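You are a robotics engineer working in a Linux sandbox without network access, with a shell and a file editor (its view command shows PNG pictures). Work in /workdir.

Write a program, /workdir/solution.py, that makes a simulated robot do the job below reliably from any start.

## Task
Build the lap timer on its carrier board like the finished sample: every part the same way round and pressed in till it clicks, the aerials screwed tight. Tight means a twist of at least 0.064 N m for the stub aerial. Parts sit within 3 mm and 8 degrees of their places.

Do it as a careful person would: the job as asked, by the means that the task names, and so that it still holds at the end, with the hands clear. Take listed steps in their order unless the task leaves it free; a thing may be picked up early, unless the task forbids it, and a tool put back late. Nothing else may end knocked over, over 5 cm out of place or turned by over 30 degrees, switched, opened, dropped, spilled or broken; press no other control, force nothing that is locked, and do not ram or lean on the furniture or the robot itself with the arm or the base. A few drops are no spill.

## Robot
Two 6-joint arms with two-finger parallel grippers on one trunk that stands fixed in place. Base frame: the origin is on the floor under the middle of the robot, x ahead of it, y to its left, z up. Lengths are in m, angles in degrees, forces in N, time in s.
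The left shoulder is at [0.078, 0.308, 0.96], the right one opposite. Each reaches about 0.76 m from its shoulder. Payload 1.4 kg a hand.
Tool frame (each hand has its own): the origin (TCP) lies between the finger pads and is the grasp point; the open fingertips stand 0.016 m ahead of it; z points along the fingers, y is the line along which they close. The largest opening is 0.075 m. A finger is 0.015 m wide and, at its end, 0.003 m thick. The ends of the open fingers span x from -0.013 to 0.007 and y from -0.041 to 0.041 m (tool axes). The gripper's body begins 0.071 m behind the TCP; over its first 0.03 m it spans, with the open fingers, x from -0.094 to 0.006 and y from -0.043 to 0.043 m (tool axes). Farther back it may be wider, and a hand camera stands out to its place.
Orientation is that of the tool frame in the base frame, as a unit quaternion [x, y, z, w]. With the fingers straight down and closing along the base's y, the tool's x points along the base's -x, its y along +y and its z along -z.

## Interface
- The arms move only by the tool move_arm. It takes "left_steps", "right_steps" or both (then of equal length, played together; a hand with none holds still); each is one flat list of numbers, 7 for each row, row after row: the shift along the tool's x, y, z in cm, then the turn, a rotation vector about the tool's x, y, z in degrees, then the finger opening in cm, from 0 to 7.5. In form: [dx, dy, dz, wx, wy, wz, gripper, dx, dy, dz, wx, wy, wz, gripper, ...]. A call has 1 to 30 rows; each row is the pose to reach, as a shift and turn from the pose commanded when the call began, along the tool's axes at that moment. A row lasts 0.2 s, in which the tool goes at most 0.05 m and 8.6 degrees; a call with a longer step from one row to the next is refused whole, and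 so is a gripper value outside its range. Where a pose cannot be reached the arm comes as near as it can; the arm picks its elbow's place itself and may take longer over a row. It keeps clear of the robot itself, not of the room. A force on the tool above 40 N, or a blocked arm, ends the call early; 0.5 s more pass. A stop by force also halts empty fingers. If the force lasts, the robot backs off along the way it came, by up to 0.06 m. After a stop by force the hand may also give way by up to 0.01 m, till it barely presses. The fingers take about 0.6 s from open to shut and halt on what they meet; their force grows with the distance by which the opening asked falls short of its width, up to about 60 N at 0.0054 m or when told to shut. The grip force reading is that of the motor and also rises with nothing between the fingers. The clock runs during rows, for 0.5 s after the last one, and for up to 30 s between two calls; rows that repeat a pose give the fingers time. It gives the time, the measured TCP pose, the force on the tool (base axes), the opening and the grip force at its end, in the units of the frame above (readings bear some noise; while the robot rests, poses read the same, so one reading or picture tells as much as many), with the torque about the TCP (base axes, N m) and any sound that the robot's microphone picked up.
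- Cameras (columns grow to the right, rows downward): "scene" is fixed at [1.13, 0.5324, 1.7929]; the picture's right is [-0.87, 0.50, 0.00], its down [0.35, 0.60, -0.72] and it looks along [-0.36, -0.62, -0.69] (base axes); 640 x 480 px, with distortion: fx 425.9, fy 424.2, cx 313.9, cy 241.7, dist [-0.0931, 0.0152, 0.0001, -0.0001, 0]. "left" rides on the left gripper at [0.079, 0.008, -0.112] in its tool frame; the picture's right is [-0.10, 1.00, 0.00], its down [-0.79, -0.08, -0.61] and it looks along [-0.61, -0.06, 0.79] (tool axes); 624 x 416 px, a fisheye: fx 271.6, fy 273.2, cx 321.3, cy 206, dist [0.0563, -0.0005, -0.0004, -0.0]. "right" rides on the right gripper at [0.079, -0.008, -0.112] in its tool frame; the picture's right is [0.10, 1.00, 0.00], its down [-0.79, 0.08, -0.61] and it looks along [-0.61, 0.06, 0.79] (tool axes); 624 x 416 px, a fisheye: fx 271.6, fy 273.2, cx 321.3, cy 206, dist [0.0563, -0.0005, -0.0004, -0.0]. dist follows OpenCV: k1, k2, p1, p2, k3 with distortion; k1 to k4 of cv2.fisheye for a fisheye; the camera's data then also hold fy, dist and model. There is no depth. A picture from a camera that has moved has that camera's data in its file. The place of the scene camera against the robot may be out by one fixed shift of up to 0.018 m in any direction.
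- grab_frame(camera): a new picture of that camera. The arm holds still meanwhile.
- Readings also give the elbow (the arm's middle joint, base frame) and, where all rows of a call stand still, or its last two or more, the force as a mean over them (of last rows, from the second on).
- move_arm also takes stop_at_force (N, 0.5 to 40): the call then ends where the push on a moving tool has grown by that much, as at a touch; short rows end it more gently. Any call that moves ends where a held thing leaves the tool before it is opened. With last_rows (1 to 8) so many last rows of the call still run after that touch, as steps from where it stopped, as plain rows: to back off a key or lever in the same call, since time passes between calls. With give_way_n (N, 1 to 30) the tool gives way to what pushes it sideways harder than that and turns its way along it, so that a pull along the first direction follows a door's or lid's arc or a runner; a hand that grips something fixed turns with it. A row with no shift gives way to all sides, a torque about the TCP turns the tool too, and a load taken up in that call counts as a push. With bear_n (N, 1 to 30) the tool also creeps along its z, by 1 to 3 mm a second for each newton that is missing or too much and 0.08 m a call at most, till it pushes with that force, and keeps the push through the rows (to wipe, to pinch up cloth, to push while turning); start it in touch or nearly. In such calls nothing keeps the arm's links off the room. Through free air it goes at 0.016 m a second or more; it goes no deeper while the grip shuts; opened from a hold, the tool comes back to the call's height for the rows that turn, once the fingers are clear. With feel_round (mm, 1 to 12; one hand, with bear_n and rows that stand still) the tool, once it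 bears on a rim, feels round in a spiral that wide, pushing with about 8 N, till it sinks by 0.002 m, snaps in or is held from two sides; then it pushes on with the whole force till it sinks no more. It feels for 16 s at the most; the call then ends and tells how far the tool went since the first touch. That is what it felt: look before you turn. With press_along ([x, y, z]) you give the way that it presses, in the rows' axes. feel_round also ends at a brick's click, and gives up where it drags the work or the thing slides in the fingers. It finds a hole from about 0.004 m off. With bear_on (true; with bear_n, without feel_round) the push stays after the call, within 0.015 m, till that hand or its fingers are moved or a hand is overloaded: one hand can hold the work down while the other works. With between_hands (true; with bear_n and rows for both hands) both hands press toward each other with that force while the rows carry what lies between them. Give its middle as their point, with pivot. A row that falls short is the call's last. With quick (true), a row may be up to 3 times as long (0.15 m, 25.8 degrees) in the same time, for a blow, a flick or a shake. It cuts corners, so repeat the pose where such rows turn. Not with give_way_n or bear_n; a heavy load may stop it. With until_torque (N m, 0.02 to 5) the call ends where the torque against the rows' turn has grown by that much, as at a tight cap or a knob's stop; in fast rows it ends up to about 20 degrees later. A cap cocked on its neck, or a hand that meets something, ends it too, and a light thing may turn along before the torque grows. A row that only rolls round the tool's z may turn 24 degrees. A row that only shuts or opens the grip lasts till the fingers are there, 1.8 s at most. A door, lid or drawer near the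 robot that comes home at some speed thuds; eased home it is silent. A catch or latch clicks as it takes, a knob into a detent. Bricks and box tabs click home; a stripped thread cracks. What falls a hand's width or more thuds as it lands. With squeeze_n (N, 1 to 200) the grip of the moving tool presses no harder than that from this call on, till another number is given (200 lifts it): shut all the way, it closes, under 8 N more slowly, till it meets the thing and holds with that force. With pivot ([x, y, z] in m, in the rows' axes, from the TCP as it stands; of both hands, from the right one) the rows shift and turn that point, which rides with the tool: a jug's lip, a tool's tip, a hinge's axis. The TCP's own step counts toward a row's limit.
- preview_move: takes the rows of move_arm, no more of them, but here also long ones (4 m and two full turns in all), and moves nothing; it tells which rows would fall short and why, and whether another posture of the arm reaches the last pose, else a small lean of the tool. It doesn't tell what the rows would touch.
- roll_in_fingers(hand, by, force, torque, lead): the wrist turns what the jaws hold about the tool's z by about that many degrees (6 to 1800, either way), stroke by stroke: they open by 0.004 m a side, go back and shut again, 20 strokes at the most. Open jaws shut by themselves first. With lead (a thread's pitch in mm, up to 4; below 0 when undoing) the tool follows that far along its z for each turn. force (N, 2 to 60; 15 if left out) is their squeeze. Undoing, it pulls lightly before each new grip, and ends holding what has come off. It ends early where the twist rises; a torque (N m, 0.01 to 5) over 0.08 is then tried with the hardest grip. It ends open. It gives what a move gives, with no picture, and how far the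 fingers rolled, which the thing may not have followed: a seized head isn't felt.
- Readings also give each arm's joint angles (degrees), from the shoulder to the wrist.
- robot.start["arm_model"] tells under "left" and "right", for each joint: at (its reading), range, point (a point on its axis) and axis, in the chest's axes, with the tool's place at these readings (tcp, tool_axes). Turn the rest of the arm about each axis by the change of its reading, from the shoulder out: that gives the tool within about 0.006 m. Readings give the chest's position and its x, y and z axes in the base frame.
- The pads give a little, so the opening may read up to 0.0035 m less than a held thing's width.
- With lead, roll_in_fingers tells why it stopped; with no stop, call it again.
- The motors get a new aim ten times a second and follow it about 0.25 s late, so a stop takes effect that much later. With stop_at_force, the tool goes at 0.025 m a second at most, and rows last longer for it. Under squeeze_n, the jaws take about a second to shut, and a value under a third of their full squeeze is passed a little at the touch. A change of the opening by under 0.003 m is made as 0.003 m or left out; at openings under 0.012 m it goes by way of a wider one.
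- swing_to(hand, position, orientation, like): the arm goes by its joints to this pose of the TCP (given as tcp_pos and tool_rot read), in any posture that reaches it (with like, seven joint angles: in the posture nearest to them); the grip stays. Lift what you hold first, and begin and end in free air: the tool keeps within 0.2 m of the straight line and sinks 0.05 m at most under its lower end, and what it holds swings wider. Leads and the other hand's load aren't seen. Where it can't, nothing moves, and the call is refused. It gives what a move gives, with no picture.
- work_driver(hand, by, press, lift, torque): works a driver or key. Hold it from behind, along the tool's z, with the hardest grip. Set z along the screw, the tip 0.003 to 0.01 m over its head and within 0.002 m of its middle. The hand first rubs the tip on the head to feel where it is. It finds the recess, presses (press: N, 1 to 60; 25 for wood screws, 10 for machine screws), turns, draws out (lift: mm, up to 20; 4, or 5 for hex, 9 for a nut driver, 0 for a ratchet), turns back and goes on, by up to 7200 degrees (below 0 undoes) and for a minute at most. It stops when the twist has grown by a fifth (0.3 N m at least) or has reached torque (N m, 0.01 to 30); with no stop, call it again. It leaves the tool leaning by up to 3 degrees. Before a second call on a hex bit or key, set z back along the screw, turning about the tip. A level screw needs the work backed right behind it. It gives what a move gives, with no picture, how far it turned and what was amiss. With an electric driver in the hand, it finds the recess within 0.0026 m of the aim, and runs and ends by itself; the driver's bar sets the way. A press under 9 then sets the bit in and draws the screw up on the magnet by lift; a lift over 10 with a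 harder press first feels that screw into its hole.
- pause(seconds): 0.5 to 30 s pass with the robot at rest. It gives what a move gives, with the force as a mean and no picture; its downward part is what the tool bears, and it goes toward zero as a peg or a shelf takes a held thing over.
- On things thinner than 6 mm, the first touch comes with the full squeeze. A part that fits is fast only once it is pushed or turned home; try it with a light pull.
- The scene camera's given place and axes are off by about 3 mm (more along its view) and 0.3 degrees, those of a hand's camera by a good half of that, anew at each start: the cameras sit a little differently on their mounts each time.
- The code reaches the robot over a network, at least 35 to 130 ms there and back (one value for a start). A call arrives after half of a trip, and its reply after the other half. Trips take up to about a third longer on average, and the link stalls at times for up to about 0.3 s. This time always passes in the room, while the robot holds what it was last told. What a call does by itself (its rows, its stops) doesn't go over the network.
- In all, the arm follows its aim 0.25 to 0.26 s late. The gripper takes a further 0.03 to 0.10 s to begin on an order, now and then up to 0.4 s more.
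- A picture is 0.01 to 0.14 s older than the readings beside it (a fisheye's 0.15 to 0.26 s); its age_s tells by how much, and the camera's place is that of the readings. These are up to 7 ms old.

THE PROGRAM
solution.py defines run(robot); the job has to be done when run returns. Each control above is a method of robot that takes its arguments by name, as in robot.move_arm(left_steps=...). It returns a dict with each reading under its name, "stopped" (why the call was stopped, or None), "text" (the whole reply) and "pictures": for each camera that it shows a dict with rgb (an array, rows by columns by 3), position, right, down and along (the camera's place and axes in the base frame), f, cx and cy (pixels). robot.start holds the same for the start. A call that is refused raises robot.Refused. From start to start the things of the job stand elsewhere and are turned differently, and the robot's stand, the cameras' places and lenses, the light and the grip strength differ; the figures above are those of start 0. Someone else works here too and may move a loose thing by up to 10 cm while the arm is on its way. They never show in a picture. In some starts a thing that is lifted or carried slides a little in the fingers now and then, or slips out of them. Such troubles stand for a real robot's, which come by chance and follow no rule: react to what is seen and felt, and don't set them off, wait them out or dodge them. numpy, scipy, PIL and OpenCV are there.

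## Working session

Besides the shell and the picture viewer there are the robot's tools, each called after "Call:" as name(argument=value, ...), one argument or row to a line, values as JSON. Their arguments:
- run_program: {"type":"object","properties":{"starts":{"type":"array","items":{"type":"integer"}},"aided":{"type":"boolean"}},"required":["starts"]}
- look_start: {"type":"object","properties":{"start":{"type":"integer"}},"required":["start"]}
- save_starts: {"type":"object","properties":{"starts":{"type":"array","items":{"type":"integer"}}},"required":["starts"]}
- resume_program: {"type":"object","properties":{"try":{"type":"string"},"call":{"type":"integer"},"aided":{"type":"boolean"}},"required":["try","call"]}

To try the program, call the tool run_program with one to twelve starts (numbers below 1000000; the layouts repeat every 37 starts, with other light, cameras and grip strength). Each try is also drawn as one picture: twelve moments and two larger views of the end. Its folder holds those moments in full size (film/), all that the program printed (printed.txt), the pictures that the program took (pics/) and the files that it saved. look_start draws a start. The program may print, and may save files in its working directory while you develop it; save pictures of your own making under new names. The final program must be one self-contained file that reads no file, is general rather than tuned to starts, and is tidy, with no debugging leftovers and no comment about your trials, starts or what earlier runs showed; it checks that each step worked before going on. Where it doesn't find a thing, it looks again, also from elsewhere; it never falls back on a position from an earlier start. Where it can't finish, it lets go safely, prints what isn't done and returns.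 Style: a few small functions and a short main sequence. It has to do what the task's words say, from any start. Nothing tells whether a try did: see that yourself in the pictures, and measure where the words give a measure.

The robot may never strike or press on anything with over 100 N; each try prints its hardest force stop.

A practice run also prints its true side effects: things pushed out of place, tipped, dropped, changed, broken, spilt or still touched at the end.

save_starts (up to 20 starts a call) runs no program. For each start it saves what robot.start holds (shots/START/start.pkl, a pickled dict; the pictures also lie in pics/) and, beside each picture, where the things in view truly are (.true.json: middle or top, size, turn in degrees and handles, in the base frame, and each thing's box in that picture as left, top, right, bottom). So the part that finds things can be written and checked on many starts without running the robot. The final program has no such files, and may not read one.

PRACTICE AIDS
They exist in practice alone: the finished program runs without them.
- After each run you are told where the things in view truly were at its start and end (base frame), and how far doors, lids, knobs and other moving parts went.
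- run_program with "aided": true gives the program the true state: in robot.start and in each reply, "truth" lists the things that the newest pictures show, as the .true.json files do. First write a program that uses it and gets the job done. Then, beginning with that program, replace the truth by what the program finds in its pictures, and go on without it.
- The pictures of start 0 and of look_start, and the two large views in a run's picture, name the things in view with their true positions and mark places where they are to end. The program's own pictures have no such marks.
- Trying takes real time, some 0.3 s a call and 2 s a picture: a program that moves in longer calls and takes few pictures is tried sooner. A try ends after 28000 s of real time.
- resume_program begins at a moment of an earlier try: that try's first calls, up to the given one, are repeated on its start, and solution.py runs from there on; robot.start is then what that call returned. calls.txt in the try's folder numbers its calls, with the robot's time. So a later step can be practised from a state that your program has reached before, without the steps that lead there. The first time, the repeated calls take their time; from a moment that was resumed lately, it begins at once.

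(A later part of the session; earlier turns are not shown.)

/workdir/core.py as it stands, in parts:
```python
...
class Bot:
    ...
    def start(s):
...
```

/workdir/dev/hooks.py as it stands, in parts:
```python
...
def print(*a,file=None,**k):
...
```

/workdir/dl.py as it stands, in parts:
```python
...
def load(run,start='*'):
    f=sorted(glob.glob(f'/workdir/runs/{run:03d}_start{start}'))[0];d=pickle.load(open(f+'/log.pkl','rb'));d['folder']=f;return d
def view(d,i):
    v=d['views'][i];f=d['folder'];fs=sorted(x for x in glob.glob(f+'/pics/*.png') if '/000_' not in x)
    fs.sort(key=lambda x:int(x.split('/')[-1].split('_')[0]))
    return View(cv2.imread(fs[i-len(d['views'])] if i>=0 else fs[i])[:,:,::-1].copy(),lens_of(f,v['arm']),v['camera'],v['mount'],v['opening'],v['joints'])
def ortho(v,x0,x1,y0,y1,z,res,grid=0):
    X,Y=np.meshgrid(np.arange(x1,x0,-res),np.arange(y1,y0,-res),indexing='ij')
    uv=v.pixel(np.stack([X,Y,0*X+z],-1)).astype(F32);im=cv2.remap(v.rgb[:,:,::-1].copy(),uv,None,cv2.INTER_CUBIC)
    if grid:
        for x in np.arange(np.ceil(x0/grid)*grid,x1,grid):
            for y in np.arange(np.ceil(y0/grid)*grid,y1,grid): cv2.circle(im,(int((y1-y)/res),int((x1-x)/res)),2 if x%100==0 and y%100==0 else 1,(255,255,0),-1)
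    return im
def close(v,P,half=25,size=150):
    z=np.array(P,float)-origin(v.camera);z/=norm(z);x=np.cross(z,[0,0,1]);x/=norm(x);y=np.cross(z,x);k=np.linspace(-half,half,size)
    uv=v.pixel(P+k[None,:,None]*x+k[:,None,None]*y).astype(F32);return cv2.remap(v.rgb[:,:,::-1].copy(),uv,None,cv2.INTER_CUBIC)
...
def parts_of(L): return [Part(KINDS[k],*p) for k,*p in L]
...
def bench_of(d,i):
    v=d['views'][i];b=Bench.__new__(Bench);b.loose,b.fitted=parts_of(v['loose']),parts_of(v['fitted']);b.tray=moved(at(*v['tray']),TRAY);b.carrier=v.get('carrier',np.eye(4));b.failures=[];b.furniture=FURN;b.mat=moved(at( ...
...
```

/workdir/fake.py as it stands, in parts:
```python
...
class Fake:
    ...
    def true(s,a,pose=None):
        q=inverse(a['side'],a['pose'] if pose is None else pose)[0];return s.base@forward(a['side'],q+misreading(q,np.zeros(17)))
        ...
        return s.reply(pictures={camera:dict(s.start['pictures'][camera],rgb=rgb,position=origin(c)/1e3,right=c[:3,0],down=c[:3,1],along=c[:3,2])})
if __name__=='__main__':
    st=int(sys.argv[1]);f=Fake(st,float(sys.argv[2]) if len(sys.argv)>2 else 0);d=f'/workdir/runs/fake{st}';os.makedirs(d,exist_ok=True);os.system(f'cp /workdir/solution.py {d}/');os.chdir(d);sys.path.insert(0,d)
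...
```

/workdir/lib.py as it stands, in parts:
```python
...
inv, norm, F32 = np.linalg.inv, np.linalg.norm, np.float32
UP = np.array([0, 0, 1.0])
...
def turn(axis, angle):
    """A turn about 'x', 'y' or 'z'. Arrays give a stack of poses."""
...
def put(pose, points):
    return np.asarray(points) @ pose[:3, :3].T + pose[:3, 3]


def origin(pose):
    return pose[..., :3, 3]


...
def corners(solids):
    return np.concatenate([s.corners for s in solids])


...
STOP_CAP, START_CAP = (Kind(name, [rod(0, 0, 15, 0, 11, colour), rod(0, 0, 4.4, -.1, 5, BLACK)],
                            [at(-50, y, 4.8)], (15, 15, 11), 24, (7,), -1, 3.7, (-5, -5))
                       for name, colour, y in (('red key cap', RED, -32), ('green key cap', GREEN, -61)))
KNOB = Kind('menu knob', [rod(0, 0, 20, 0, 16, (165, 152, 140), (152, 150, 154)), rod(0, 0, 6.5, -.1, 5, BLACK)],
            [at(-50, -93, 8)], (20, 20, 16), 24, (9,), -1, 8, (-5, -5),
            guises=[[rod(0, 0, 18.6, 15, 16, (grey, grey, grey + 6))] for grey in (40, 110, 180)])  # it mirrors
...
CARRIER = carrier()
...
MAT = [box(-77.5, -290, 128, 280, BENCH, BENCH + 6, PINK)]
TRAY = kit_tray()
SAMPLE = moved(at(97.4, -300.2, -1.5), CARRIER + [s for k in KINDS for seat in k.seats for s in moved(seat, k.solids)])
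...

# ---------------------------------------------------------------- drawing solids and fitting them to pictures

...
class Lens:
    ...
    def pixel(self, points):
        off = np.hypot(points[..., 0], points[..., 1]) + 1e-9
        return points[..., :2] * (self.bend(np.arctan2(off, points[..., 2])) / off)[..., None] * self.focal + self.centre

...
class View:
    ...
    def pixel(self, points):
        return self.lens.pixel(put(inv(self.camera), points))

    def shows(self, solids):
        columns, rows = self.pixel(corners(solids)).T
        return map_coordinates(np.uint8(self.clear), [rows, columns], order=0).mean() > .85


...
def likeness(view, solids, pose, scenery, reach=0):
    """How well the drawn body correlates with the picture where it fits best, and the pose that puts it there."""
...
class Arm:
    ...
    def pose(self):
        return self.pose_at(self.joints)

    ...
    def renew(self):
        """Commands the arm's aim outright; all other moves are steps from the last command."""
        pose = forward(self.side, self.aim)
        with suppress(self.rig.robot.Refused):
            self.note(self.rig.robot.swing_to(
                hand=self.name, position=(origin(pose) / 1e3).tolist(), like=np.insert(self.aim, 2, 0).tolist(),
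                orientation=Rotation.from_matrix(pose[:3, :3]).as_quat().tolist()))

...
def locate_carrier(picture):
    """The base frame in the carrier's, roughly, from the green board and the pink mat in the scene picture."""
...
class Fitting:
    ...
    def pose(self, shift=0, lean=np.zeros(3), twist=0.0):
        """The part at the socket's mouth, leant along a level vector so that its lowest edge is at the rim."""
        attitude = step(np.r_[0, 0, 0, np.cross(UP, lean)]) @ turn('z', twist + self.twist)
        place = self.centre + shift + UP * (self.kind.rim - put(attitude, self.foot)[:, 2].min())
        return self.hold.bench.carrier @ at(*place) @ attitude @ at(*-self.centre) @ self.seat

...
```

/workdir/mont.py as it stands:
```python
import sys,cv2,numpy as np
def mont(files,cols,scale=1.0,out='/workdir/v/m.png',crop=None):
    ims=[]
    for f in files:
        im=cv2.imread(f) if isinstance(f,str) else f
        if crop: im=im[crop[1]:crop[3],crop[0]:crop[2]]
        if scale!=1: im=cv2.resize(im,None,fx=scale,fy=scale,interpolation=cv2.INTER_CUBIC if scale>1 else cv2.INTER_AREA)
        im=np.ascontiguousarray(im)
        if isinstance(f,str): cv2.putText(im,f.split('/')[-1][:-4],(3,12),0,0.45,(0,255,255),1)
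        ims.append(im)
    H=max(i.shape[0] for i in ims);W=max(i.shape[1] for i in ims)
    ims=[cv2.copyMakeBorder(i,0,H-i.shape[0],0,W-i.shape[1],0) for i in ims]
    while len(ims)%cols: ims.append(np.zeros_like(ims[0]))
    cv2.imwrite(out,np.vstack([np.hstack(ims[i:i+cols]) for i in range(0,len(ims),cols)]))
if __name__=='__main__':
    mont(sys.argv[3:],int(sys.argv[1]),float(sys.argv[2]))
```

```bash
cd /workdir; for f in runs/029*/trace.txt; do echo $f | cut -c15-17; awk '/INSTALL red/,/RESULT red/' $f | grep "taken\|AT \|ON \|HOOKED\|PUSH\|goal" | sed -E 's/^\[[0-9]+ [0-9]+ [0-9\/]+\] +//; s/ +/ /g; s/\[ /[/g; s/raw .*slip/slip/' | cut -c1-140; done
```

```text
483
ABANDON w24.0 [-151.3 92.8 31.3]
taken w13.6 slip [2. -0.1 -1.3 -0. -0. 0.1]
goal SEAT ('p0 y-62 l0', 'slack 29')
AT [2.6 -1.4 8.6 -9.4 -6.4 -0.1] slip [2.1 -0.3 -1.3 0. 0.1 0.1] m0.69 
ON [-0.4 2.8 3.2 -8.4 -5.9 0.2] slip [0.5 -0.1 0.4 0.1 0.1 0.1] m0.82 want z4.1
HOOKED [1.2 -1.6] [0.5 -0.6] [-0.2 -3.6 2.8 -0.6 0.2 -0.1]
PUSH 21 False [-0.6 -0.8 3.7 0.1 -0.2 -0. ]
PUSH 28 False [0.7 0.4 2.6 0.9 -0.1 -0. ]
AT [-0.4 0.4 -0.4 0.9 0.3 -0.1] slip [0.3 0. 0.3 0.1 -0.1 0.1] m0.79 
PUSH 30 True [-1.1 -0.9 -0. -0.1 0.4 0.1]
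490
taken w13.7 slip [0.3 0.1 0. -0. -1.5 -0.1]
goal SEAT ('p-10 y73 l0', 'slack 20')
AT [-3.7 3.3 5.2 -9.6 4.6 0. ] slip [0.6 -0.3 -0.1 -0. -2.2 -0.1] m0.76 
ON [-2.3 1.2 3.2 -9.2 4.5 0. ] slip [0. -0.4 0.8 -0. -3. -0.1] m0.77 want z4.1
HOOKED [-0.9 -1.8] [0.3 0.7] [-0.5 2.5 -0.2 0.6 0.2 -0. ]
PUSH 21 True [-0.5 1.1 -0.4 0.4 0.1 0.8]
493
494
taken w13.6 slip [1.1 -0.2 0.7 -0.1 0.7 -0. ]
goal SEAT ('p20 y-74 l0', 'slack 13')
AT [2.9 3.1 9.6 -8.2 -2. 0.4] slip [0.9 -0.3 0.1 -0.1 -0.7 -0. ] m0.69 
ON [2.6 1.7 3.9 -9. -2.1 -0.1] slip [0.5 -0.2 0.9 -0.2 -1.6 -0. ] m0.69 want z4.0
HOOKED [0.4 -1.9] [0.2 -0.8] [-0.3 1.5 -0.5 0.4 0.4 -0.3]
PUSH 21 True [0.6 1.9 -0.3 0.2 0.1 0.6]
495
taken w13.3 slip [0.4 -0. -1.1 -0.1 -0.6 0.1]
goal SEAT ('p35 y-32 l0', 'slack 13')
AT [-1.5 -0.8 6.3 -4.7 -7.4 -0. ] slip [0.6 -0.4 -1.3 -0.1 -1.8 0.1] m0.77 
ON [-1.5 -2. 3.9 -5.4 -7.7 0.1] slip [0.3 -0.5 -0.7 -0.1 -2.4 0.1] m0.76 want z4.1
HOOKED [1.6 -1.2] [0.7 -0.5] [-1.2 0.3 -0.6 0.5 0.3 -0. ]
PUSH 21 False [1.4 1.7 1.7 0.1 -0. 0.4]
PUSH 28 True [1.6 1.8 0.5 1.2 1.6 0.4]
497
taken w13.9 slip [-0.1 0.4 -0.6 0.1 -1.4 0. ]
goal SEAT ('p25 y-61 l0', 'slack 13')
AT [-2.5 -0.7 7.3 -8. -4.3 0.1] slip [0.4 0.2 -0.4 0. -2.3 0. ] m0.48 
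ON [-8.7 5.6 -1.8 -7.9 -3.1 0.3] slip [-1.6 -0.1 2.8 0.1 -2.7 -0. ] m0.45 want z4.1
HOOKED [0.9 -1.8] [0.3 -0.7] [1.2 0.5 0.2 0.2 0.1 -0.2]
PUSH 21 True [2.1 -1.3 0.1 -0.1 -0.6 -0.2]
503
504
taken w13.2 slip [1. -0. 0.8 -0. 0.3 0. ]
goal SEAT ('p35 y-66 l0', 'slack 15')
AT [0.4 -0.7 7.8 -9.8 -4.4 1.1] slip [1.2 -0.2 0.8 -0.2 0.9 0.1] m0.53 
ON [1.7 -3.3 5.3 -10.3 -4.6 0.1] slip [2.6 -0.4 -1.7 -0.3 1.7 0.2] m0.57 want z4.1
HOOKED [0.8 -1.9] [0.3 -0.7] [0.6 1. 2. 0.2 -0. 0. ]
PUSH 21 True [1.6 2.5 2.2 0.1 0.3 0. ]
508
taken w13.6 slip [0.9 0. -1.2 0. -0.2 -0.1]
goal SEAT ('p0 y60 l0', 'slack 29')
AT [-2. 3.1 7.4 -7.6 5.8 0.2] slip [0.4 0.1 -1.7 -0. -0.4 -0.1] m0.71 
ON [-2.6 3.3 2.6 -8.1 5.8 -0.1] slip [0.1 -0.2 -0.7 -0. -0.8 -0.1] m0.75 want z4.1
HOOKED [-1.2 -1.6] [0.5 0.6] [0.3 1.6 -1.1 0.3 0.2 -0.2]
PUSH 21 True [0.7 0.7 -1.2 0.2 -0.1 0.3]
511
taken w13.7 slip [-0. 0.3 -2.3 -0. -1.1 0. ]
goal SEAT ('p35 y-71 l0', 'slack 17')
AT [-1. 1.1 7.4 -9. -3.2 0.5] slip [0.1 0.4 -2.3 -0.1 -1.4 0.1] m0.66 
ON [-3.7 4. 3. -9.1 -2.3 0.1] slip [-1.7 0.1 0.6 -0.3 -1.6 0.2] m0.66 want z4.1
HOOKED [0.6 -1.9] [0.2 -0.8] [-0.7 0.5 0. 0.6 0.1 0.1]
PUSH 21 True [0.6 -0. 1. -0. -0.1 0.6]
515
taken w13.6 slip [-0.2 0.1 -0.8 0. -0.3 0. ]
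goal SEAT ('p-10 y130 l0', 'slack 8')
AT [-2. -2.7 7.3 -8.3 -8.2 -0.2] slip [0.1 0.1 -0.9 0. -1.4 0.1] m0.82 
ON [-2.5 -3.1 3.4 -8.2 -7.3 -0.1] slip [-0.1 0.2 0.1 0.1 -2.6 0.1] m0.84 want z4.1
HOOKED [1.4 -1.4] [-0.6 0.6] [-2.3 1.2 -2. -0.2 0.3 0.3]
PUSH 21 True [-0.7 0.1 -1.3 0. 0.3 0.1]
516
taken w13.8 slip [0.7 0.1 -0.2 -0. -0.3 0. ]
goal SEAT ('p-10 y92 l0', 'slack 9')
AT [4.2 0.3 7.2 -10.4 0.1 0.7] slip [0.6 0.1 -0.5 -0.1 -0.6 0. ] m0.79 
ON [0.1 -0.4 -0.1 -10.3 1.1 0.1] slip [0.5 0.2 0.4 -0.1 -1.4 0.1] m0.82 want z4.0
HOOKED [-0.2 -2. ] [0.1 0.8] [-0.1 2.9 -1.3 0.5 0.2 0.1]
PUSH 21 True [0. 1.2 -1.5 0.2 0.4 0.3]
```

```bash
cd /workdir; python - <<'EOF'
import glob,json,collections
C=collections.defaultdict(list)
for s in range(37):
    seen={}
    for f in glob.glob(f'shots/{s}/pics/*.true.json')+glob.glob(f'shots/{s}/*.true.json'):
        j=json.load(open(f));j=j if isinstance(j,list) else j.get('things',j)
        for t in j:
            if any(k in t['name'] for k in('cap','knob')) and 'sample' not in t['name']: seen[t['name']]=t
    for n,t in seen.items(): C[n].append((s,t.get('tilt')))
for n in C: print(n,len(C[n]),[x for x in C[n] if x[1]])
EOF
```

```text
(no output)
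```

```bash
cd /workdir; export OMP_NUM_THREADS=1 OPENBLAS_NUM_THREADS=1; ls shots/3 shots/3/pics | head -20; ls runs | cut -c1-3 | uniq | tr '\n' ' '; python - <<'EOF'
import glob,pickle,collections
C=collections.defaultdict(dict)
for f in sorted(glob.glob('runs/0[12]*/log.pkl')):
    try: d=pickle.load(open(f,'rb'))
    except Exception as e: continue
    st=int(f.split('start')[1].split('/')[0].split('_')[0])%37
    for v in d.get('views',[])[:22]:
        for t in v.get('truth') or []:
            if t['name'] in('menu knob','green key cap','red key cap'): C[t['name']].setdefault(st,t.get('tilt'))
for n in C: print(n,len(C[n]),{k:v for k,v in sorted(C[n].items()) if v})
EOF
```

```text
shots/3:
pics
start.pkl

shots/3/pics:
000_left.json
000_left.png
000_left.true.json
000_right.json
000_right.png
000_right.true.json
000_scene.json
000_scene.png
000_scene.true.json
003 004 005 006 007 008 009 010 011 012 013 014 015 016 017 018 019 020 021 022 023 024 025 026 027 028 029 fak green key cap 5 {}
red key cap 9 {}
menu knob 3 {}
```

```bash
cd /workdir; export OMP_NUM_THREADS=1 OPENBLAS_NUM_THREADS=1; cat > a3.py <<'EOF'
from dl import *
import sys
def ratio(view,part):
    top=part.middle+UP*part.kind.size[2]/2
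    circle=turn('z',np.arange(0,360,45))[:,:3,0]
    inner,outer=(map_coordinates(view.rgb.astype(F32).max(2),view.pixel(top+circle*r).T[::-1],order=1) for r in (1,part.kind.size[0]/3))
    return inner.min()/np.median(outer)
R=[]
for f in sorted(glob.glob('runs/02[5-9]_*/log.pkl')):
    d=pickle.load(open(f,'rb'));d['folder']=f[:-8]
    seen=set();n=len(d['views'])
    if len(glob.glob(d['folder']+'/pics/*.png'))-3!=n: continue
    for i in range(10,n-1):
        v=d['views'][i];w=d['views'][min(i+1,n-1)] if i>=20 else d['views'][15 if i<15 else 20]
        for p in parts_of(w['loose']):
            if p.kind in(KNOB,START_CAP,STOP_CAP) and abs(p.pose[2,2])>.7:
                c=put(inv(v['camera']),p.middle)
                if norm(c)<270 and c[2]/norm(c)>.8 and (p.kind.name,round(norm(c)/60)) not in seen:
                    V=view(d,i)
                    if not V.shows(p.solids) or likeness(V,p.kind.solids,p.pose,[])[0]<.6: continue
                    seen.add((p.kind.name,round(norm(c)/60)))
                    r=ratio(V,p);im=close(V,p.middle,16,70);cv2.putText(im,'%.2f %s'%(r,'u' if p.pose[2,2]>0 else 'D'),(1,9),0,.35,(255,255,0),1);cv2.putText(im,d['folder'].split('start')[1]+' %d'%norm(c),(1,68),0,.3,(255,255,0),1)
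                    R.append((r,im))
R.sort(key=lambda x:x[0]);print(len(R),np.round([r for r,_ in R],2))
mont([im for _,im in R[:100]],20)
EOF
python a3.py
```

```text
159 [0.24 0.25 0.29 0.92 0.96 0.97 0.97 0.97 0.97 0.97 0.97 0.98 0.98 0.98 0.98 0.98 0.98 0.98 0.98 0.98 0.98 0.99 0.99 0.99 0.99 0.99 0.99 0.99 0.99 0.99 0.99 0.99 0.99
 0.99 0.99 0.99 0.99 0.99 0.99 1.   1.   1.   1.   1.   1.   1.   1.   1.   1.   1.   1.   1.   1.   1.   1.   1.   1.   1.   1.   1.   1.   1.   1.   1.   1.   1.
 1.   1.   1.   1.   1.   1.   1.   1.   1.   1.   1.   1.   1.   1.   1.   1.   1.   1.01 1.01 1.01 1.01 1.01 1.01 1.01 1.01 1.01 1.01 1.01 1.01 1.01 1.01 1.01 1.01
 1.01 1.01 1.01 1.01 1.01 1.01 1.01 1.01 1.01 1.01 1.01 1.01 1.01 1.01 1.01 1.01 1.01 1.01 1.01 1.01 1.01 1.01 1.01 1.01 1.01 1.01 1.01 1.02 1.02 1.02 1.02 1.02 1.02
 1.02 1.02 1.02 1.02 1.02 1.02 1.02 1.02 1.02 1.02 1.03 1.03 1.03 1.03 1.03 1.03 1.04 1.04 1.04 1.04 1.05 1.05 1.05 1.06 1.06 1.07 1.11]
```

View /workdir/v/m.png

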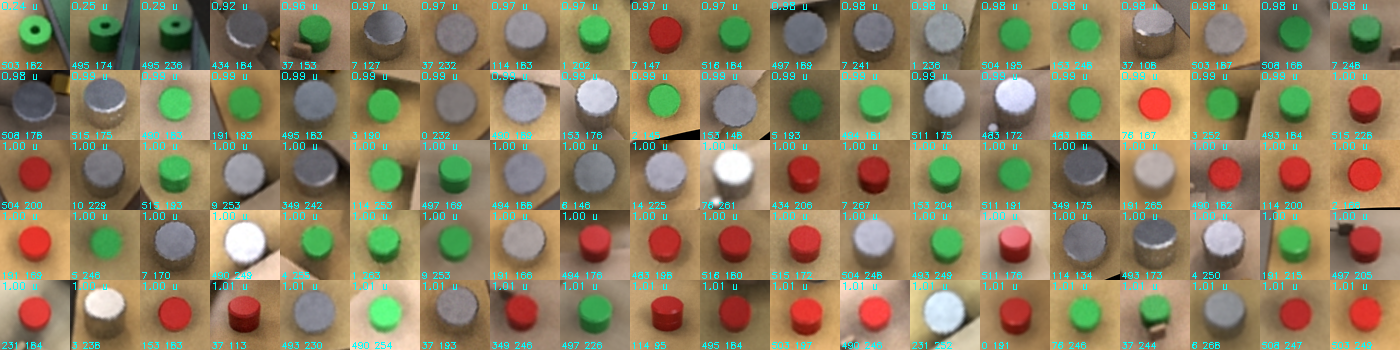

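```bash
cd /workdir; export OMP_NUM_THREADS=1 OPENBLAS_NUM_THREADS=1; awk '/INSTALL green/,/INSTALL red/' runs/029_start495/trace.txt | cut -c1-250 | head -16; cat > a4.py <<'EOF'
from dl import *
import sys
def shots(run,st,P,n=6,half=55,size=220,rng=None):
    d=load(run,st);L=[]
    for i,v in enumerate(d['views']):
        if rng and not rng[0]<=i<=rng[1]: continue
        c=put(inv(v['camera']),P)
        if c[2]/norm(c)>.6: L.append((norm(c)/(c[2]/norm(c))**2,i))
    ims=[]
    for _,i in sorted(sorted(L)[:n],key=lambda x:x[1]):
        V=view(d,i);im=close(V,np.array(P,float),half,size);cv2.putText(im,f'{st}.{i} d{norm(origin(V.camera)-P):.0f}',(1,11),0,.42,(255,255,0),1);ims.append(im)
    return ims
if __name__=='__main__':
    d=load(29,495);p=[p for p in parts_of(d['views'][30]['loose']) if p.kind is START_CAP][0];print(p.middle,d['views'][30]['tray'])
    mont(shots(29,495,p.middle)+shots(29,493,[79,163,-6])+shots(29,511,[69,-145,-5])+shots(29,494,[-45,-168,-3]),6)
EOF
python a4.py
```

```text
[68 148 408/49] INSTALL green key cap [-50.  -61.    4.8]
[70 152 417/51]    locate v24 m0.69 moved [ 0.5 -0.  -0.1  0.   0.  -2.2] reg [ 0.7  1.6 -0.8 -0.1  0.  -0. ]
[70 152 417/51]    locate v24 m0.69 moved [-1.4  0.1 -0.1 -0.2 -0.1 -2.9] reg [ 0.7  1.6 -0.8 -0.1  0.  -0. ]
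[70 152 417/51]    locate v24 m0.65 moved [ -0.1  -1.6   0.1   0.1  -0.  -11. ] reg [ 0.7  1.6 -0.8 -0.1  0.  -0. ]
[70 152 417/51]    locate v24 m0.69 moved [ 1.  -0.4 -0.2 -0.2  0.1 -4.3] reg [ 0.7  1.6 -0.8 -0.1  0.  -0. ]
[70 152 425/56]  scan v24 [-10.8 120.6  -4.4] ['green key cap [-10.7 120.7  -6.1] yaw -10 tilt 1 q0.33']
[70 152 427/57]  take green key cap [-10.7 120.7  -6.1] yaw -10 tilt 1 q0.33 left p41 y-70 l0 cost 66.9
[72 164 438/57]    lower 12 0 [4.9 0.7 4.8] lag [ -1.9  15.  -15.   15.   -3.3  -3.8]
[73 164 440/57]    locate v25 m0.67 moved [ 0.4 -1.5  0.   0.   0.  -6.2] reg [-0.   5.  -0.5  0.2  0.   0.1]
[74 167 444/57]    <move_arm> {'stopped': 'stopped in row 11 (left hand): the force on the tool passed its limit at 40 N (the readings are from after the stop); the commanded pose is now the measured one'}
[76 168 446/57]    lower 26 0 [ 3.4 -5.1 -2.2] lag [ -1.9  15.  -15.   15.   -3.3  -3.8]
[76 168 446/57]   ABANDON w24.1 [-16.9 128.5   9.3]
[79 172 451/57] TROUBLE the hand did not get down to the green key cap 
[81 176 459/59]    locate v26 m0.78 moved [-1.4 -0.4 -0.1  0.   0.2  4.6] reg [ 0.6  1.2 -0.8 -0.1 -0.1 -0.2]
[81 176 459/59]    locate v26 m0.78 moved [-1.8  0.3 -0.1 -0.   0.1  4.7] reg [ 0.6  1.2 -0.8 -0.1 -0.1 -0.2]
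[81 176 459/59]    locate v26 m0.74 moved [-0.3  0.7 -0.   0.  -0.   2.4] reg [ 0.6  1.2 -0.8 -0.1 -0.1 -0.2]
[-11.9  119.77  -5.94] [0. 0. 0.]
```

View /workdir/v/m.png

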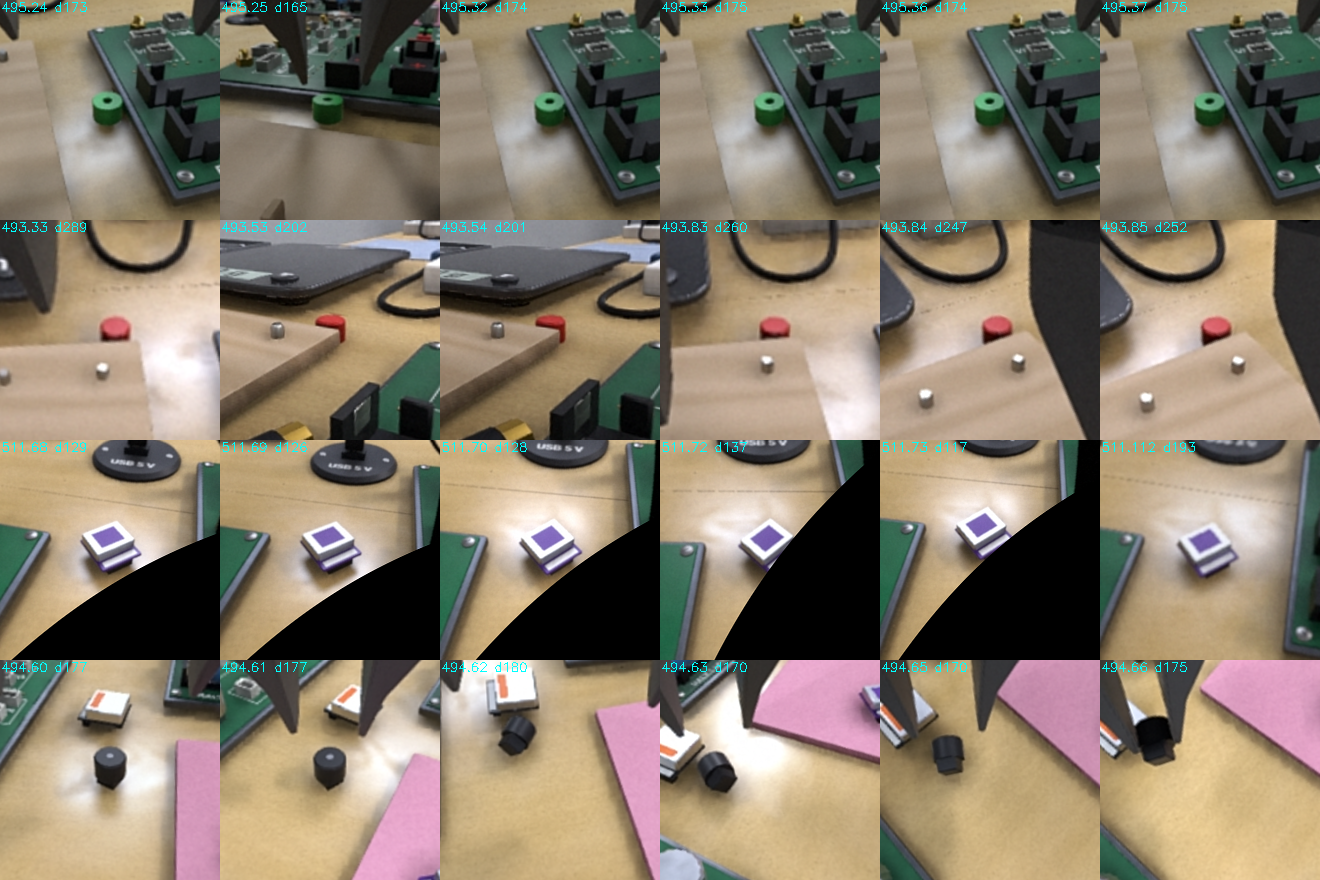

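```bash
cd /workdir; export OMP_NUM_THREADS=1 OPENBLAS_NUM_THREADS=1; awk '/INSTALL buzz/,/INSTALL stub/' runs/029_start494/trace.txt | grep -v "locate" | cut -c1-200 | head -50; awk '/INSTALL logger/,/END/' runs/029_start511/trace.txt | grep -v "locate" | cut -c1-200 | head -30;  awk '/INSTALL red/,/INSTALL fuse/' runs/029_start493/trace.txt | grep -v "locate" | cut -c1-200 | head -30
```

```text
[189 436 1241/282] INSTALL buzzer [ 58. -54.   0.]
[189 436 1241/282]  SEARCH buzzer 0
[191 439 1255/289]  scan v47 [-150.9  371.5    0. ] ['stub aerial [-144.8  363.9  -25.5] yaw 180 tilt 90 q0.32', 'stub aerial [-78.7 363.8 -25.6] yaw 179 tilt 90 q0.37']
[194 452 1304/319]  scan v48 [ -84.7 -457.4    0. ] ['processor [ -86.1 -456.     3.8] yaw 117 tilt 0 q0.60']
[196 484 1375/353]  scan v49 [ -73.4 -460.3    0. ] ['processor [ -85.8 -455.5    4.1] yaw 118 tilt 0 q0.59']
[199 520 1414/361]  scan v50 [-110.  260.    0.] ['cell']
[201 530 1428/363]  scan v51 [-110.  145.    0.] ['cell', 'stub aeri']
[203 535 1443/370]  scan v52 [ 10. 260.   0.] ['cell', 'cell', 'stub aeri', 'stub aeri']
[205 544 1465/380]  scan v53 [-110.  375.    0.] ['stub aeri', 'stub aeri', 'stub aeri']
[207 556 1484/385]  scan v54 [ 10. 145.   0.] ['cell', 'stub aeri', 'stub aeri']
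[209 564 1522/412]  scan v55 [ 10. 375.   0.] ['stub aeri', 'stub aeri']
[212 598 1553/413]  scan v56 [-110.   30.    0.] ['video rec', 'stub aeri']
[214 602 1570/423]  scan v57 [10. 30.  0.] ['stub aeri', 'cell']
[216 614 1627/462]  scan v58 [-110.  -85.    0.] ['video rec', 'video rec']
[218 646 1681/485]  scan v59 [ 10. -85.   0.] ['buzzer', 'video rec']
[220 672 1750/529]  scan v60 [ -47.4 -166.6    2.6] ['buzzer [ -50.5 -168.9    2.7] yaw 73 tilt 0 q0.53']
[220 672 1750/529]  take buzzer [ -50.5 -168.9    2.7] yaw 73 tilt 0 q0.53 right p20 y28 l0 cost 3.0
[222 706 1783/529]    lower 12 0 [ 0.4 -0.2  0.7] lag [-1.  -0.6 -0.9  0.9 -1.7 -0.5]
[224 709 1789/530]    lower 26 0 [-0.3 -0.3 -0.5] lag [-1.4 -0.2 -0.3  0.6 -2.6 -3.8]
[225 710 1791/530]   ABANDON w0.0 [ -49.5 -171.8   22.4]
[228 714 1796/530] TROUBLE the hand does not hold the buzzer squarely 
[230 717 1852/576]  scan v62 [ -49.4 -170.2    2. ] ['buzzer [ -25.8 -152.8    0.3] yaw -23 tilt 5 q0.55']
[230 717 1852/576]  take buzzer [ -25.8 -152.8    0.3] yaw -23 tilt 5 q0.55 right p21 y-53 l-2 cost 3.0
[232 752 1887/576]    lower 12 0 [-0.8 -0.5  0.4] lag [-0.8 -1.6  1.8  0.5 -1.1 -0.6]
[234 756 1895/577]    lower 26 0 [ 0.5 -0.2 -0.4] lag [-1.1 -2.6  4.9 -4.8 -1.2 -2.6]
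[235 757 1896/577]   ABANDON w0.0 [ -27.3 -145.2   21.3]
[238 761 1900/577] TROUBLE the hand does not hold the buzzer squarely 
[240 765 1917/587]  scan v64 [ -26.2 -150.5    0.5] ['video receiver [   6.9 -152.9   -4.2] yaw 90 tilt 0 q0.63', 'buzzer [ -27.8 -158.6    2. ] yaw -35 tilt 90 q0.65']
[240 765 1918/588]  take buzzer [ -27.8 -158.6    2. ] yaw -35 tilt 90 q0.65 right p-10 y-35 l2 cost 29.1
[242 781 1935/588]    lower 12 0 [-0.8  0.2 -0.3] lag [-0.6  0.3  1.2  0.3 -2.7 -1.6]
[244 784 1942/589]    lower 26 0 [ 0.5 -0.6  1.2] lag [-1.  -0.6 -0.2  1.7 -1.9 -2.7]
[247 788 1949/589]    FREE True 10.4
[249 789 1955/590]    SPIN buzzer [ -26.5 -156.1   31.8] yaw -33 tilt 90 q0.65 (array([ -36.6, -162. ,   27.4]), 54.0, 90)
[249 789 1955/590]   taken w14.0 slip [ 1.4  0.2  1.4 -0.   0.9  0.1]
[249 789 1955/590]   goal stage (array([-144. ,   12. ,  -11.6]), 'p80 y-22 l0', 'slack 9')
[251 797 1970/590]    lower 12 0 [-0.4 -2.1 -0.4] lag [-0.4  0.4  3.3 -2.3  2.2 -3.4]
[252 799 1975/590]    lower 16 1 [-0.9 -0.8 -5. ] lag [-0.4  0.4  3.3 -2.3  2.2 -3.4]
[257 808 1993/593]  scan v67 [-144.    12.    -3.1] ['stub aerial [-96.6  19.6  -5.1] yaw 86 tilt 90 q0.73', 'buzzer [-137.9    6.3   -3.1] yaw -36 tilt 0 q0.64']
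[257 808 1994/593]  take buzzer [-137.9    6.3   -3.1] yaw -36 tilt 0 q0.64 right p20 y99 l0 cost 3.0
[259 816 2003/593]    lower 12 0 [ 0.7 -1.1  0.6] lag [-3.7 -0.8 -0.   1.3 -4.7 -3. ]
[261 820 2010/594]    lower 26 0 [-0.8  1.  -0.6] lag [-1.4  1.1 -2.   2.5 -3.5  0. ]
[264 823 2015/594]    FREE True 10.2
[266 824 2021/595]    SPIN buzzer [-138.6    8.1   24.8] yaw -38 tilt 1 q0.64 (array([-146.4,    2.2,   26.4]), 141.0, 1)
[266 824 2021/595]   taken w14.2 slip [ 3.  -0.1 -2.   0.1  0.4 -0.1]
[266 824 2021/595]   goal SEAT ('p20 y48 l0', 'slack 10')
[268 830 2031/595]    lower 12 0 [-0.8 -1.9  0.2] lag [-2.4 -3.5  6.3 -2.7 -2.4 -0.1]
[269 830 2035/596]    AT [-0.3  1.5 12.   5.8 -6.3  0. ] raw [ 0.5  2.4 11.2  5.7 -6.5  3.1] slip [ 3.  -0.2 -2.3  0.2  0.5 -0.1] m0.89 
[269 830 2035/596]    SPIN buzzer [ 56.8 -53.4  20.4] yaw -90 tilt 9 q0.64 (array([ 45.4, -63.6,  21.4]), 90.0, 8)
[270 833 2041/596]    lower 8 1 [ 0.9  0.5 -0.1] lag [-2.4 -3.5  6.3 -2.7 -2.4 -0.1]
[272 835 2047/597]    ON [-5.8 -1.4  6.5  5.5 -5.3 -0.1] raw [-4.3  0.4  5.   5.4 -5.2  0. ] slip [ 1.9 -0.1 -0.4  0.2  0.4 -0.1] m0.88 want z7.9
[534 1041 2240/149] INSTALL logger [-32.    4.    8.1]
[534 1041 2240/149]  SEARCH logger 0
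[536 1044 2254/156]  scan v112 [  61.6 -146.2    0. ] []
[539 1059 2278/160]  scan v113 [-110.  260.    0.] ['cell', 'stub aeri', 'cell']
[541 1064 2290/164]  scan v114 [-110.  145.    0.] ['cell', 'stub aeri']
[543 1071 2303/169]  scan v115 [ 10. 260.   0.] ['stub aeri']
[545 1078 2326/181]  scan v116 [-110.  375.    0.] ['cell', 'stub aeri', 'stub aeri']
[547 1092 2346/184]  scan v117 [ 10. 145.   0.] ['stub aeri', 'stub aeri']
[549 1098 2359/189]  scan v118 [ 10. 375.   0.] ['stub aeri', 'stub aeri', 'stub aeri']
[552 1111 2377/191]  scan v119 [-110.   30.    0.] ['video rec', 'video rec', 'cell', 'stub aeri']
[554 1115 2394/202]  scan v120 [10. 30.  0.] ['video rec', 'stub aeri']
[556 1128 2414/207]  scan v121 [-110.  -85.    0.] ['video rec', 'video rec', 'power mod', 'video rec']
[558 1134 2453/236]  scan v122 [ 10. -85.   0.] []
[560 1166 2486/238]  scan v123 [-110. -200.    0.] ['display', 'video rec', 'video rec', 'power mod']
[562 1170 2500/245]  scan v124 [  10. -200.    0.] ['video rec', 'power mod']
[564 1180 2515/248]  scan v125 [-110. -315.    0.] ['display', 'video rec', 'fuse', 'power mod']
[566 1184 2522/248]  scan v126 [  10. -315.    0.] ['power mod']
[568 1187 2527/249]  scan v127 [-110. -430.    0.] ['fuse']
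[570 1190 2533/250]  scan v128 [  10. -430.    0.] []
[572 1192 2540/250]  scan v129 [-110. -545.    0.] ['fuse']
[574 1195 2546/251]  scan v130 [  10. -545.    0.] []
[574 1195 2546/251] TROUBLE no loose logger was found 
[574 1195 2546/251] RESULT logger 0 False 1195.0 
[574 1195 2546/251] END 265 MB
[94 214 536/70] INSTALL red key cap [-50.  -32.    4.8]
[94 214 536/70]  SEARCH red key cap 0
[96 217 549/76]  scan v29 [-110.  260.    0.] ['cell', 'cell', 'stub aeri']
[98 225 562/79]  scan v30 [-110.  145.    0.] ['video rec', 'stub aeri', 'stub aeri', 'stub aeri', 'video rec']
[100 231 575/84]  scan v31 [ 10. 260.   0.] ['cell', 'stub aeri', 'stub aeri']
[102 238 591/90]  scan v32 [-110.  375.    0.] ['cell', 'stub aeri', 'stub aeri', 'stub aeri', 'stub aeri']
[104 247 608/94]  scan v33 [ 10. 145.   0.] ['cell', 'stub aeri', 'stub aeri']
[106 254 653/124]  scan v34 [ 10. 375.   0.] ['stub aeri', 'cell', 'video rec', 'video rec']
[108 287 692/127]  scan v35 [-110.   30.    0.] ['video rec', 'logger', 'stub aeri', 'stub aeri']
[110 291 741/156]  scan v36 [10. 30.  0.] []
[113 330 785/160]  scan v37 [-110.  -85.    0.] ['logger', 'power mod', 'video rec', 'fuse', 'video rec']
[115 336 797/163]  scan v38 [ 10. -85.   0.] ['video rec']
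[117 341 825/174]  scan v39 [-110. -200.    0.] ['video rec', 'power mod', 'fuse', 'processor', 'buzzer']
[119 354 842/175]  scan v40 [  10. -200.    0.] ['fuse', 'video rec']
[121 358 854/178]  scan v41 [-110. -315.    0.] ['video rec', 'processor', 'video rec', 'buzzer']
[123 363 871/182]  scan v42 [  10. -315.    0.] ['video rec']
[125 369 882/184]  scan v43 [-110. -430.    0.] ['display', 'processor', 'video rec']
[127 373 890/186]  scan v44 [  10. -430.    0.] ['video rec']
[129 377 899/187]  scan v45 [-110. -545.    0.] ['display', 'video rec']
[131 380 905/187]  scan v46 [  10. -545.    0.] []
[131 380 905/187] TROUBLE no loose red key cap was found 
[131 380 905/187] RESULT red key cap 0 False 380.0 
[131 380 905/187] INSTALL fuse [58. 54.  0.]
```

```bash
cd /workdir; export OMP_NUM_THREADS=1 OPENBLAS_NUM_THREADS=1; python - <<'EOF'
import glob,pickle,numpy as np
R={}
for f in sorted(glob.glob('runs/02[5-9]*/log.pkl')):
    d=pickle.load(open(f,'rb'));st=int(f.split('start')[1].split('/')[0].split('_')[0])
    if len(d['views'])>21 and 'mat' in d['views'][21]: v=d['views'][21];R.setdefault(st%37,[]).append((st,v['mat'][:2].round().astype(int).tolist(),v['tray'][:2].round().astype(int).tolist()))
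for k in sorted(R): print(k,R[k])
EOF
cat > a5.py <<'EOF'
from dl import *
d=load(29,494)
mont([view(d,i).rgb[:,:,::-1] for i in (5,6,7,8,58,59)],3,.75)
EOF
python a5.py
```

```text
0 [(37, [0, -1], [3, -1])]
2 [(76, [0, 0], [2, -1]), (483, [1, 0], [2, -1])]
3 [(114, [0, 0], [10, 4])]
5 [(153, [0, -1], [2, -3])]
6 [(191, [0, 0], [1, -1])]
9 [(231, [1, -1], [2, -1]), (490, [1, 0], [1, -2])]
12 [(493, [0, -1], [2, 0])]
13 [(494, [7, -8], [1, -2])]
14 [(495, [0, -1], [0, 0])]
16 [(349, [0, -1], [2, 0]), (497, [0, -1], [1, -4])]
22 [(503, [0, 0], [2, 0])]
23 [(504, [0, -1], [3, -1])]
27 [(434, [0, 0], [-23, -2]), (508, [0, 0], [-23, -3])]
30 [(511, [0, 0], [3, -2])]
34 [(515, [0, 0], [2, 0])]
35 [(516, [14, -8], [-12, 0])]
```

View /workdir/v/m.png

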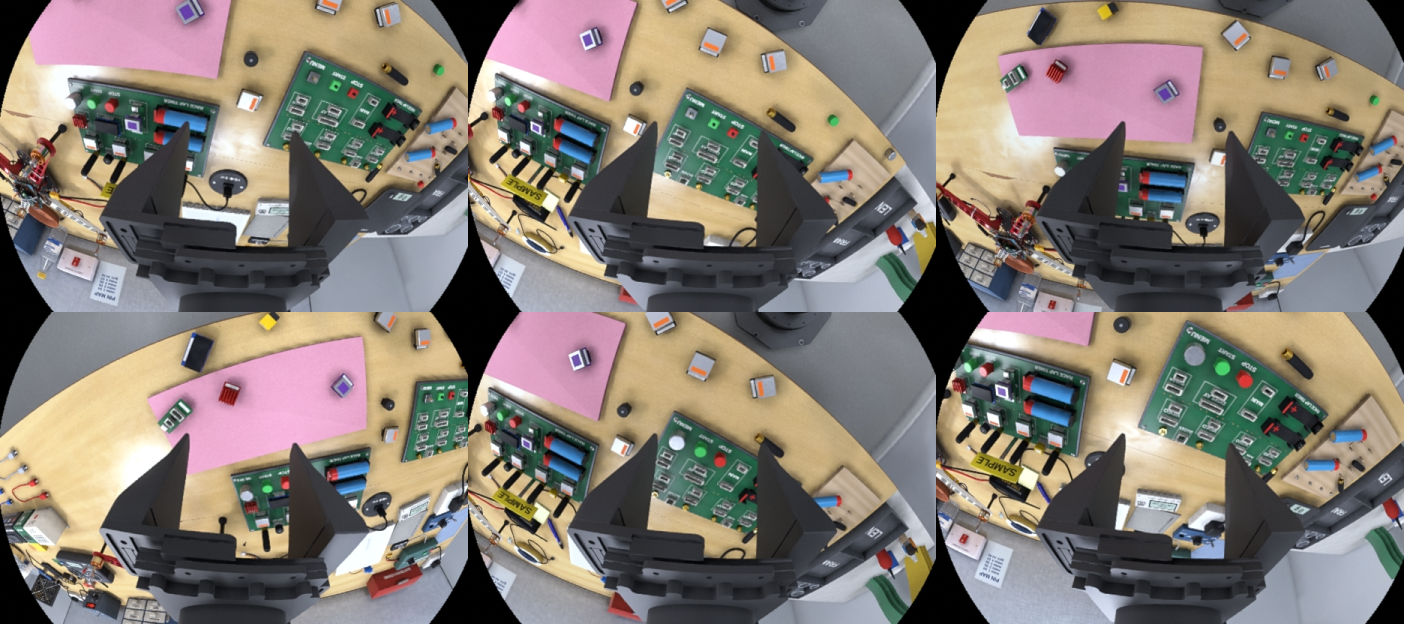

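```bash
cd /workdir; export OMP_NUM_THREADS=1 OPENBLAS_NUM_THREADS=1; cat > a5.py <<'EOF'
from dl import *
ims=[]
for st in (494,516,503):
    d=load(29,st);v=d['views'][21];b=bench_of(d,21)
    for i,(y0,y1) in ((8,(-560,-60)),(18,(50,550))):
        V=view(d,i);im=ortho(V,-230,170,y0,y1,-5.6,1)
        for S,c in((b.mat[0],(255,0,0)),(b.tray[0],(255,0,0)),(SAMPLE[1],(0,0,255)),(CARRIER[1],(0,0,255))):
            lo,hi=S.corners.min(0),S.corners.max(0);cv2.rectangle(im,(int(y1-lo[1]),int(170-lo[0])),(int(y1-hi[1]),int(170-hi[0])),c,1)
        ims.append(im)
mont(ims[::2]+ims[1::2],3,.9)
EOF
python a5.py
```

```text
(no output)
```

View /workdir/v/m.png

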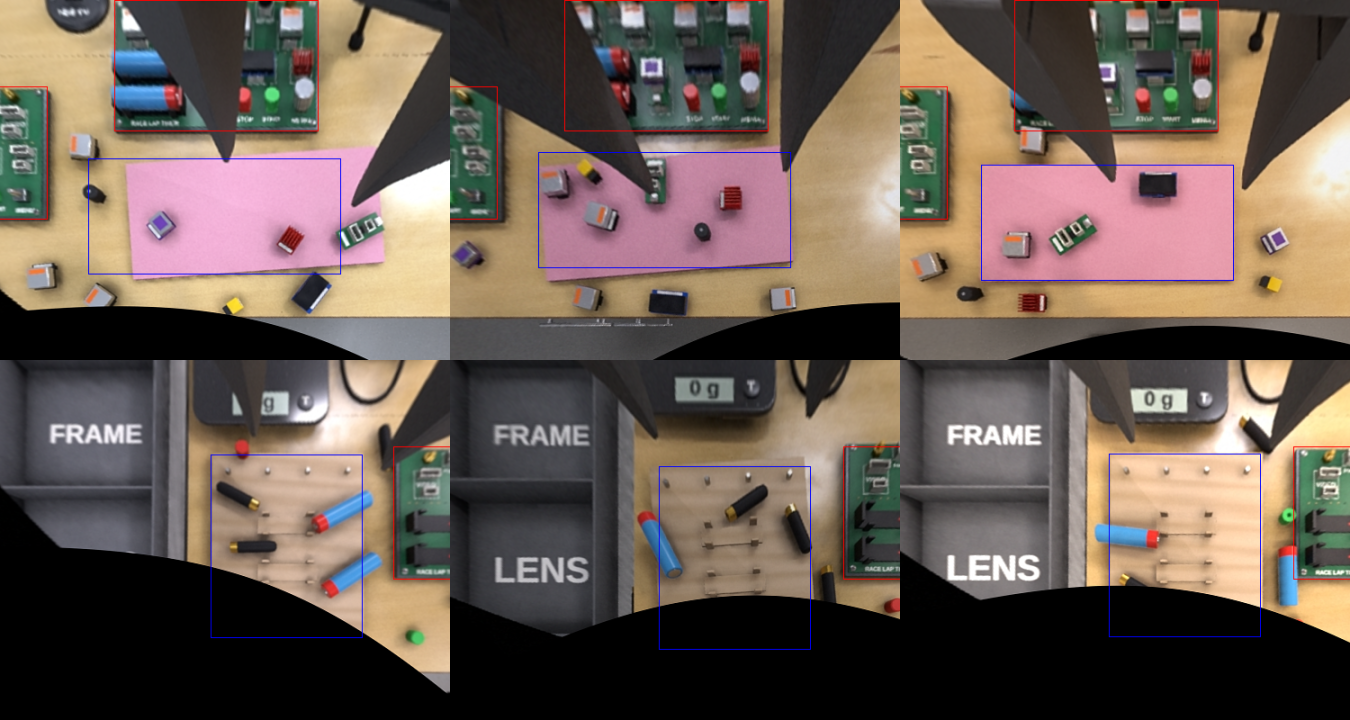

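```bash
cd /workdir; export OMP_NUM_THREADS=1 OPENBLAS_NUM_THREADS=1; cat > a6.py <<'EOF'
from dl import *
ims=[]
for st in range(37):
    p=common_dev.start(st)['pictures']['scene'];c=-origin(locate_carrier(p))
    X,Y=np.meshgrid(np.arange(200,-190,-3.),np.arange(400,-600,-3.),indexing='ij')
    g=(np.stack([X,Y,0*X-5],-1)+c)/1e3-p['position'];seen=g.reshape(-1,3)@np.stack([p['right'],p['down'],p['along']],1)
    K=np.array([[p['f'],0,p['cx']],[0,p['fy'],p['cy']],[0,0,1]]);uv=cv2.projectPoints(seen,np.zeros(3),np.zeros(3),K,np.array(p['dist'],float))[0].reshape(*X.shape,2).astype(F32)
    im=cv2.remap(p['rgb'][:,:,::-1].copy(),uv,None,cv2.INTER_CUBIC)
    for S,col in((MAT[0],(255,0,0)),(TRAY[0],(255,0,0)),(SAMPLE[1],(0,0,255)),(CARRIER[1],(0,0,255))):
        lo,hi=S.corners.min(0),S.corners.max(0);cv2.rectangle(im,(int((400-lo[1])/3),int((200-lo[0])/3)),(int((400-hi[1])/3),int((200-hi[0])/3)),col,1)
    cv2.putText(im,str(st),(2,12),0,.45,(0,255,255),1);ims.append(im)
mont(ims,4)
EOF
python a6.py
```

```text
(no output)
```

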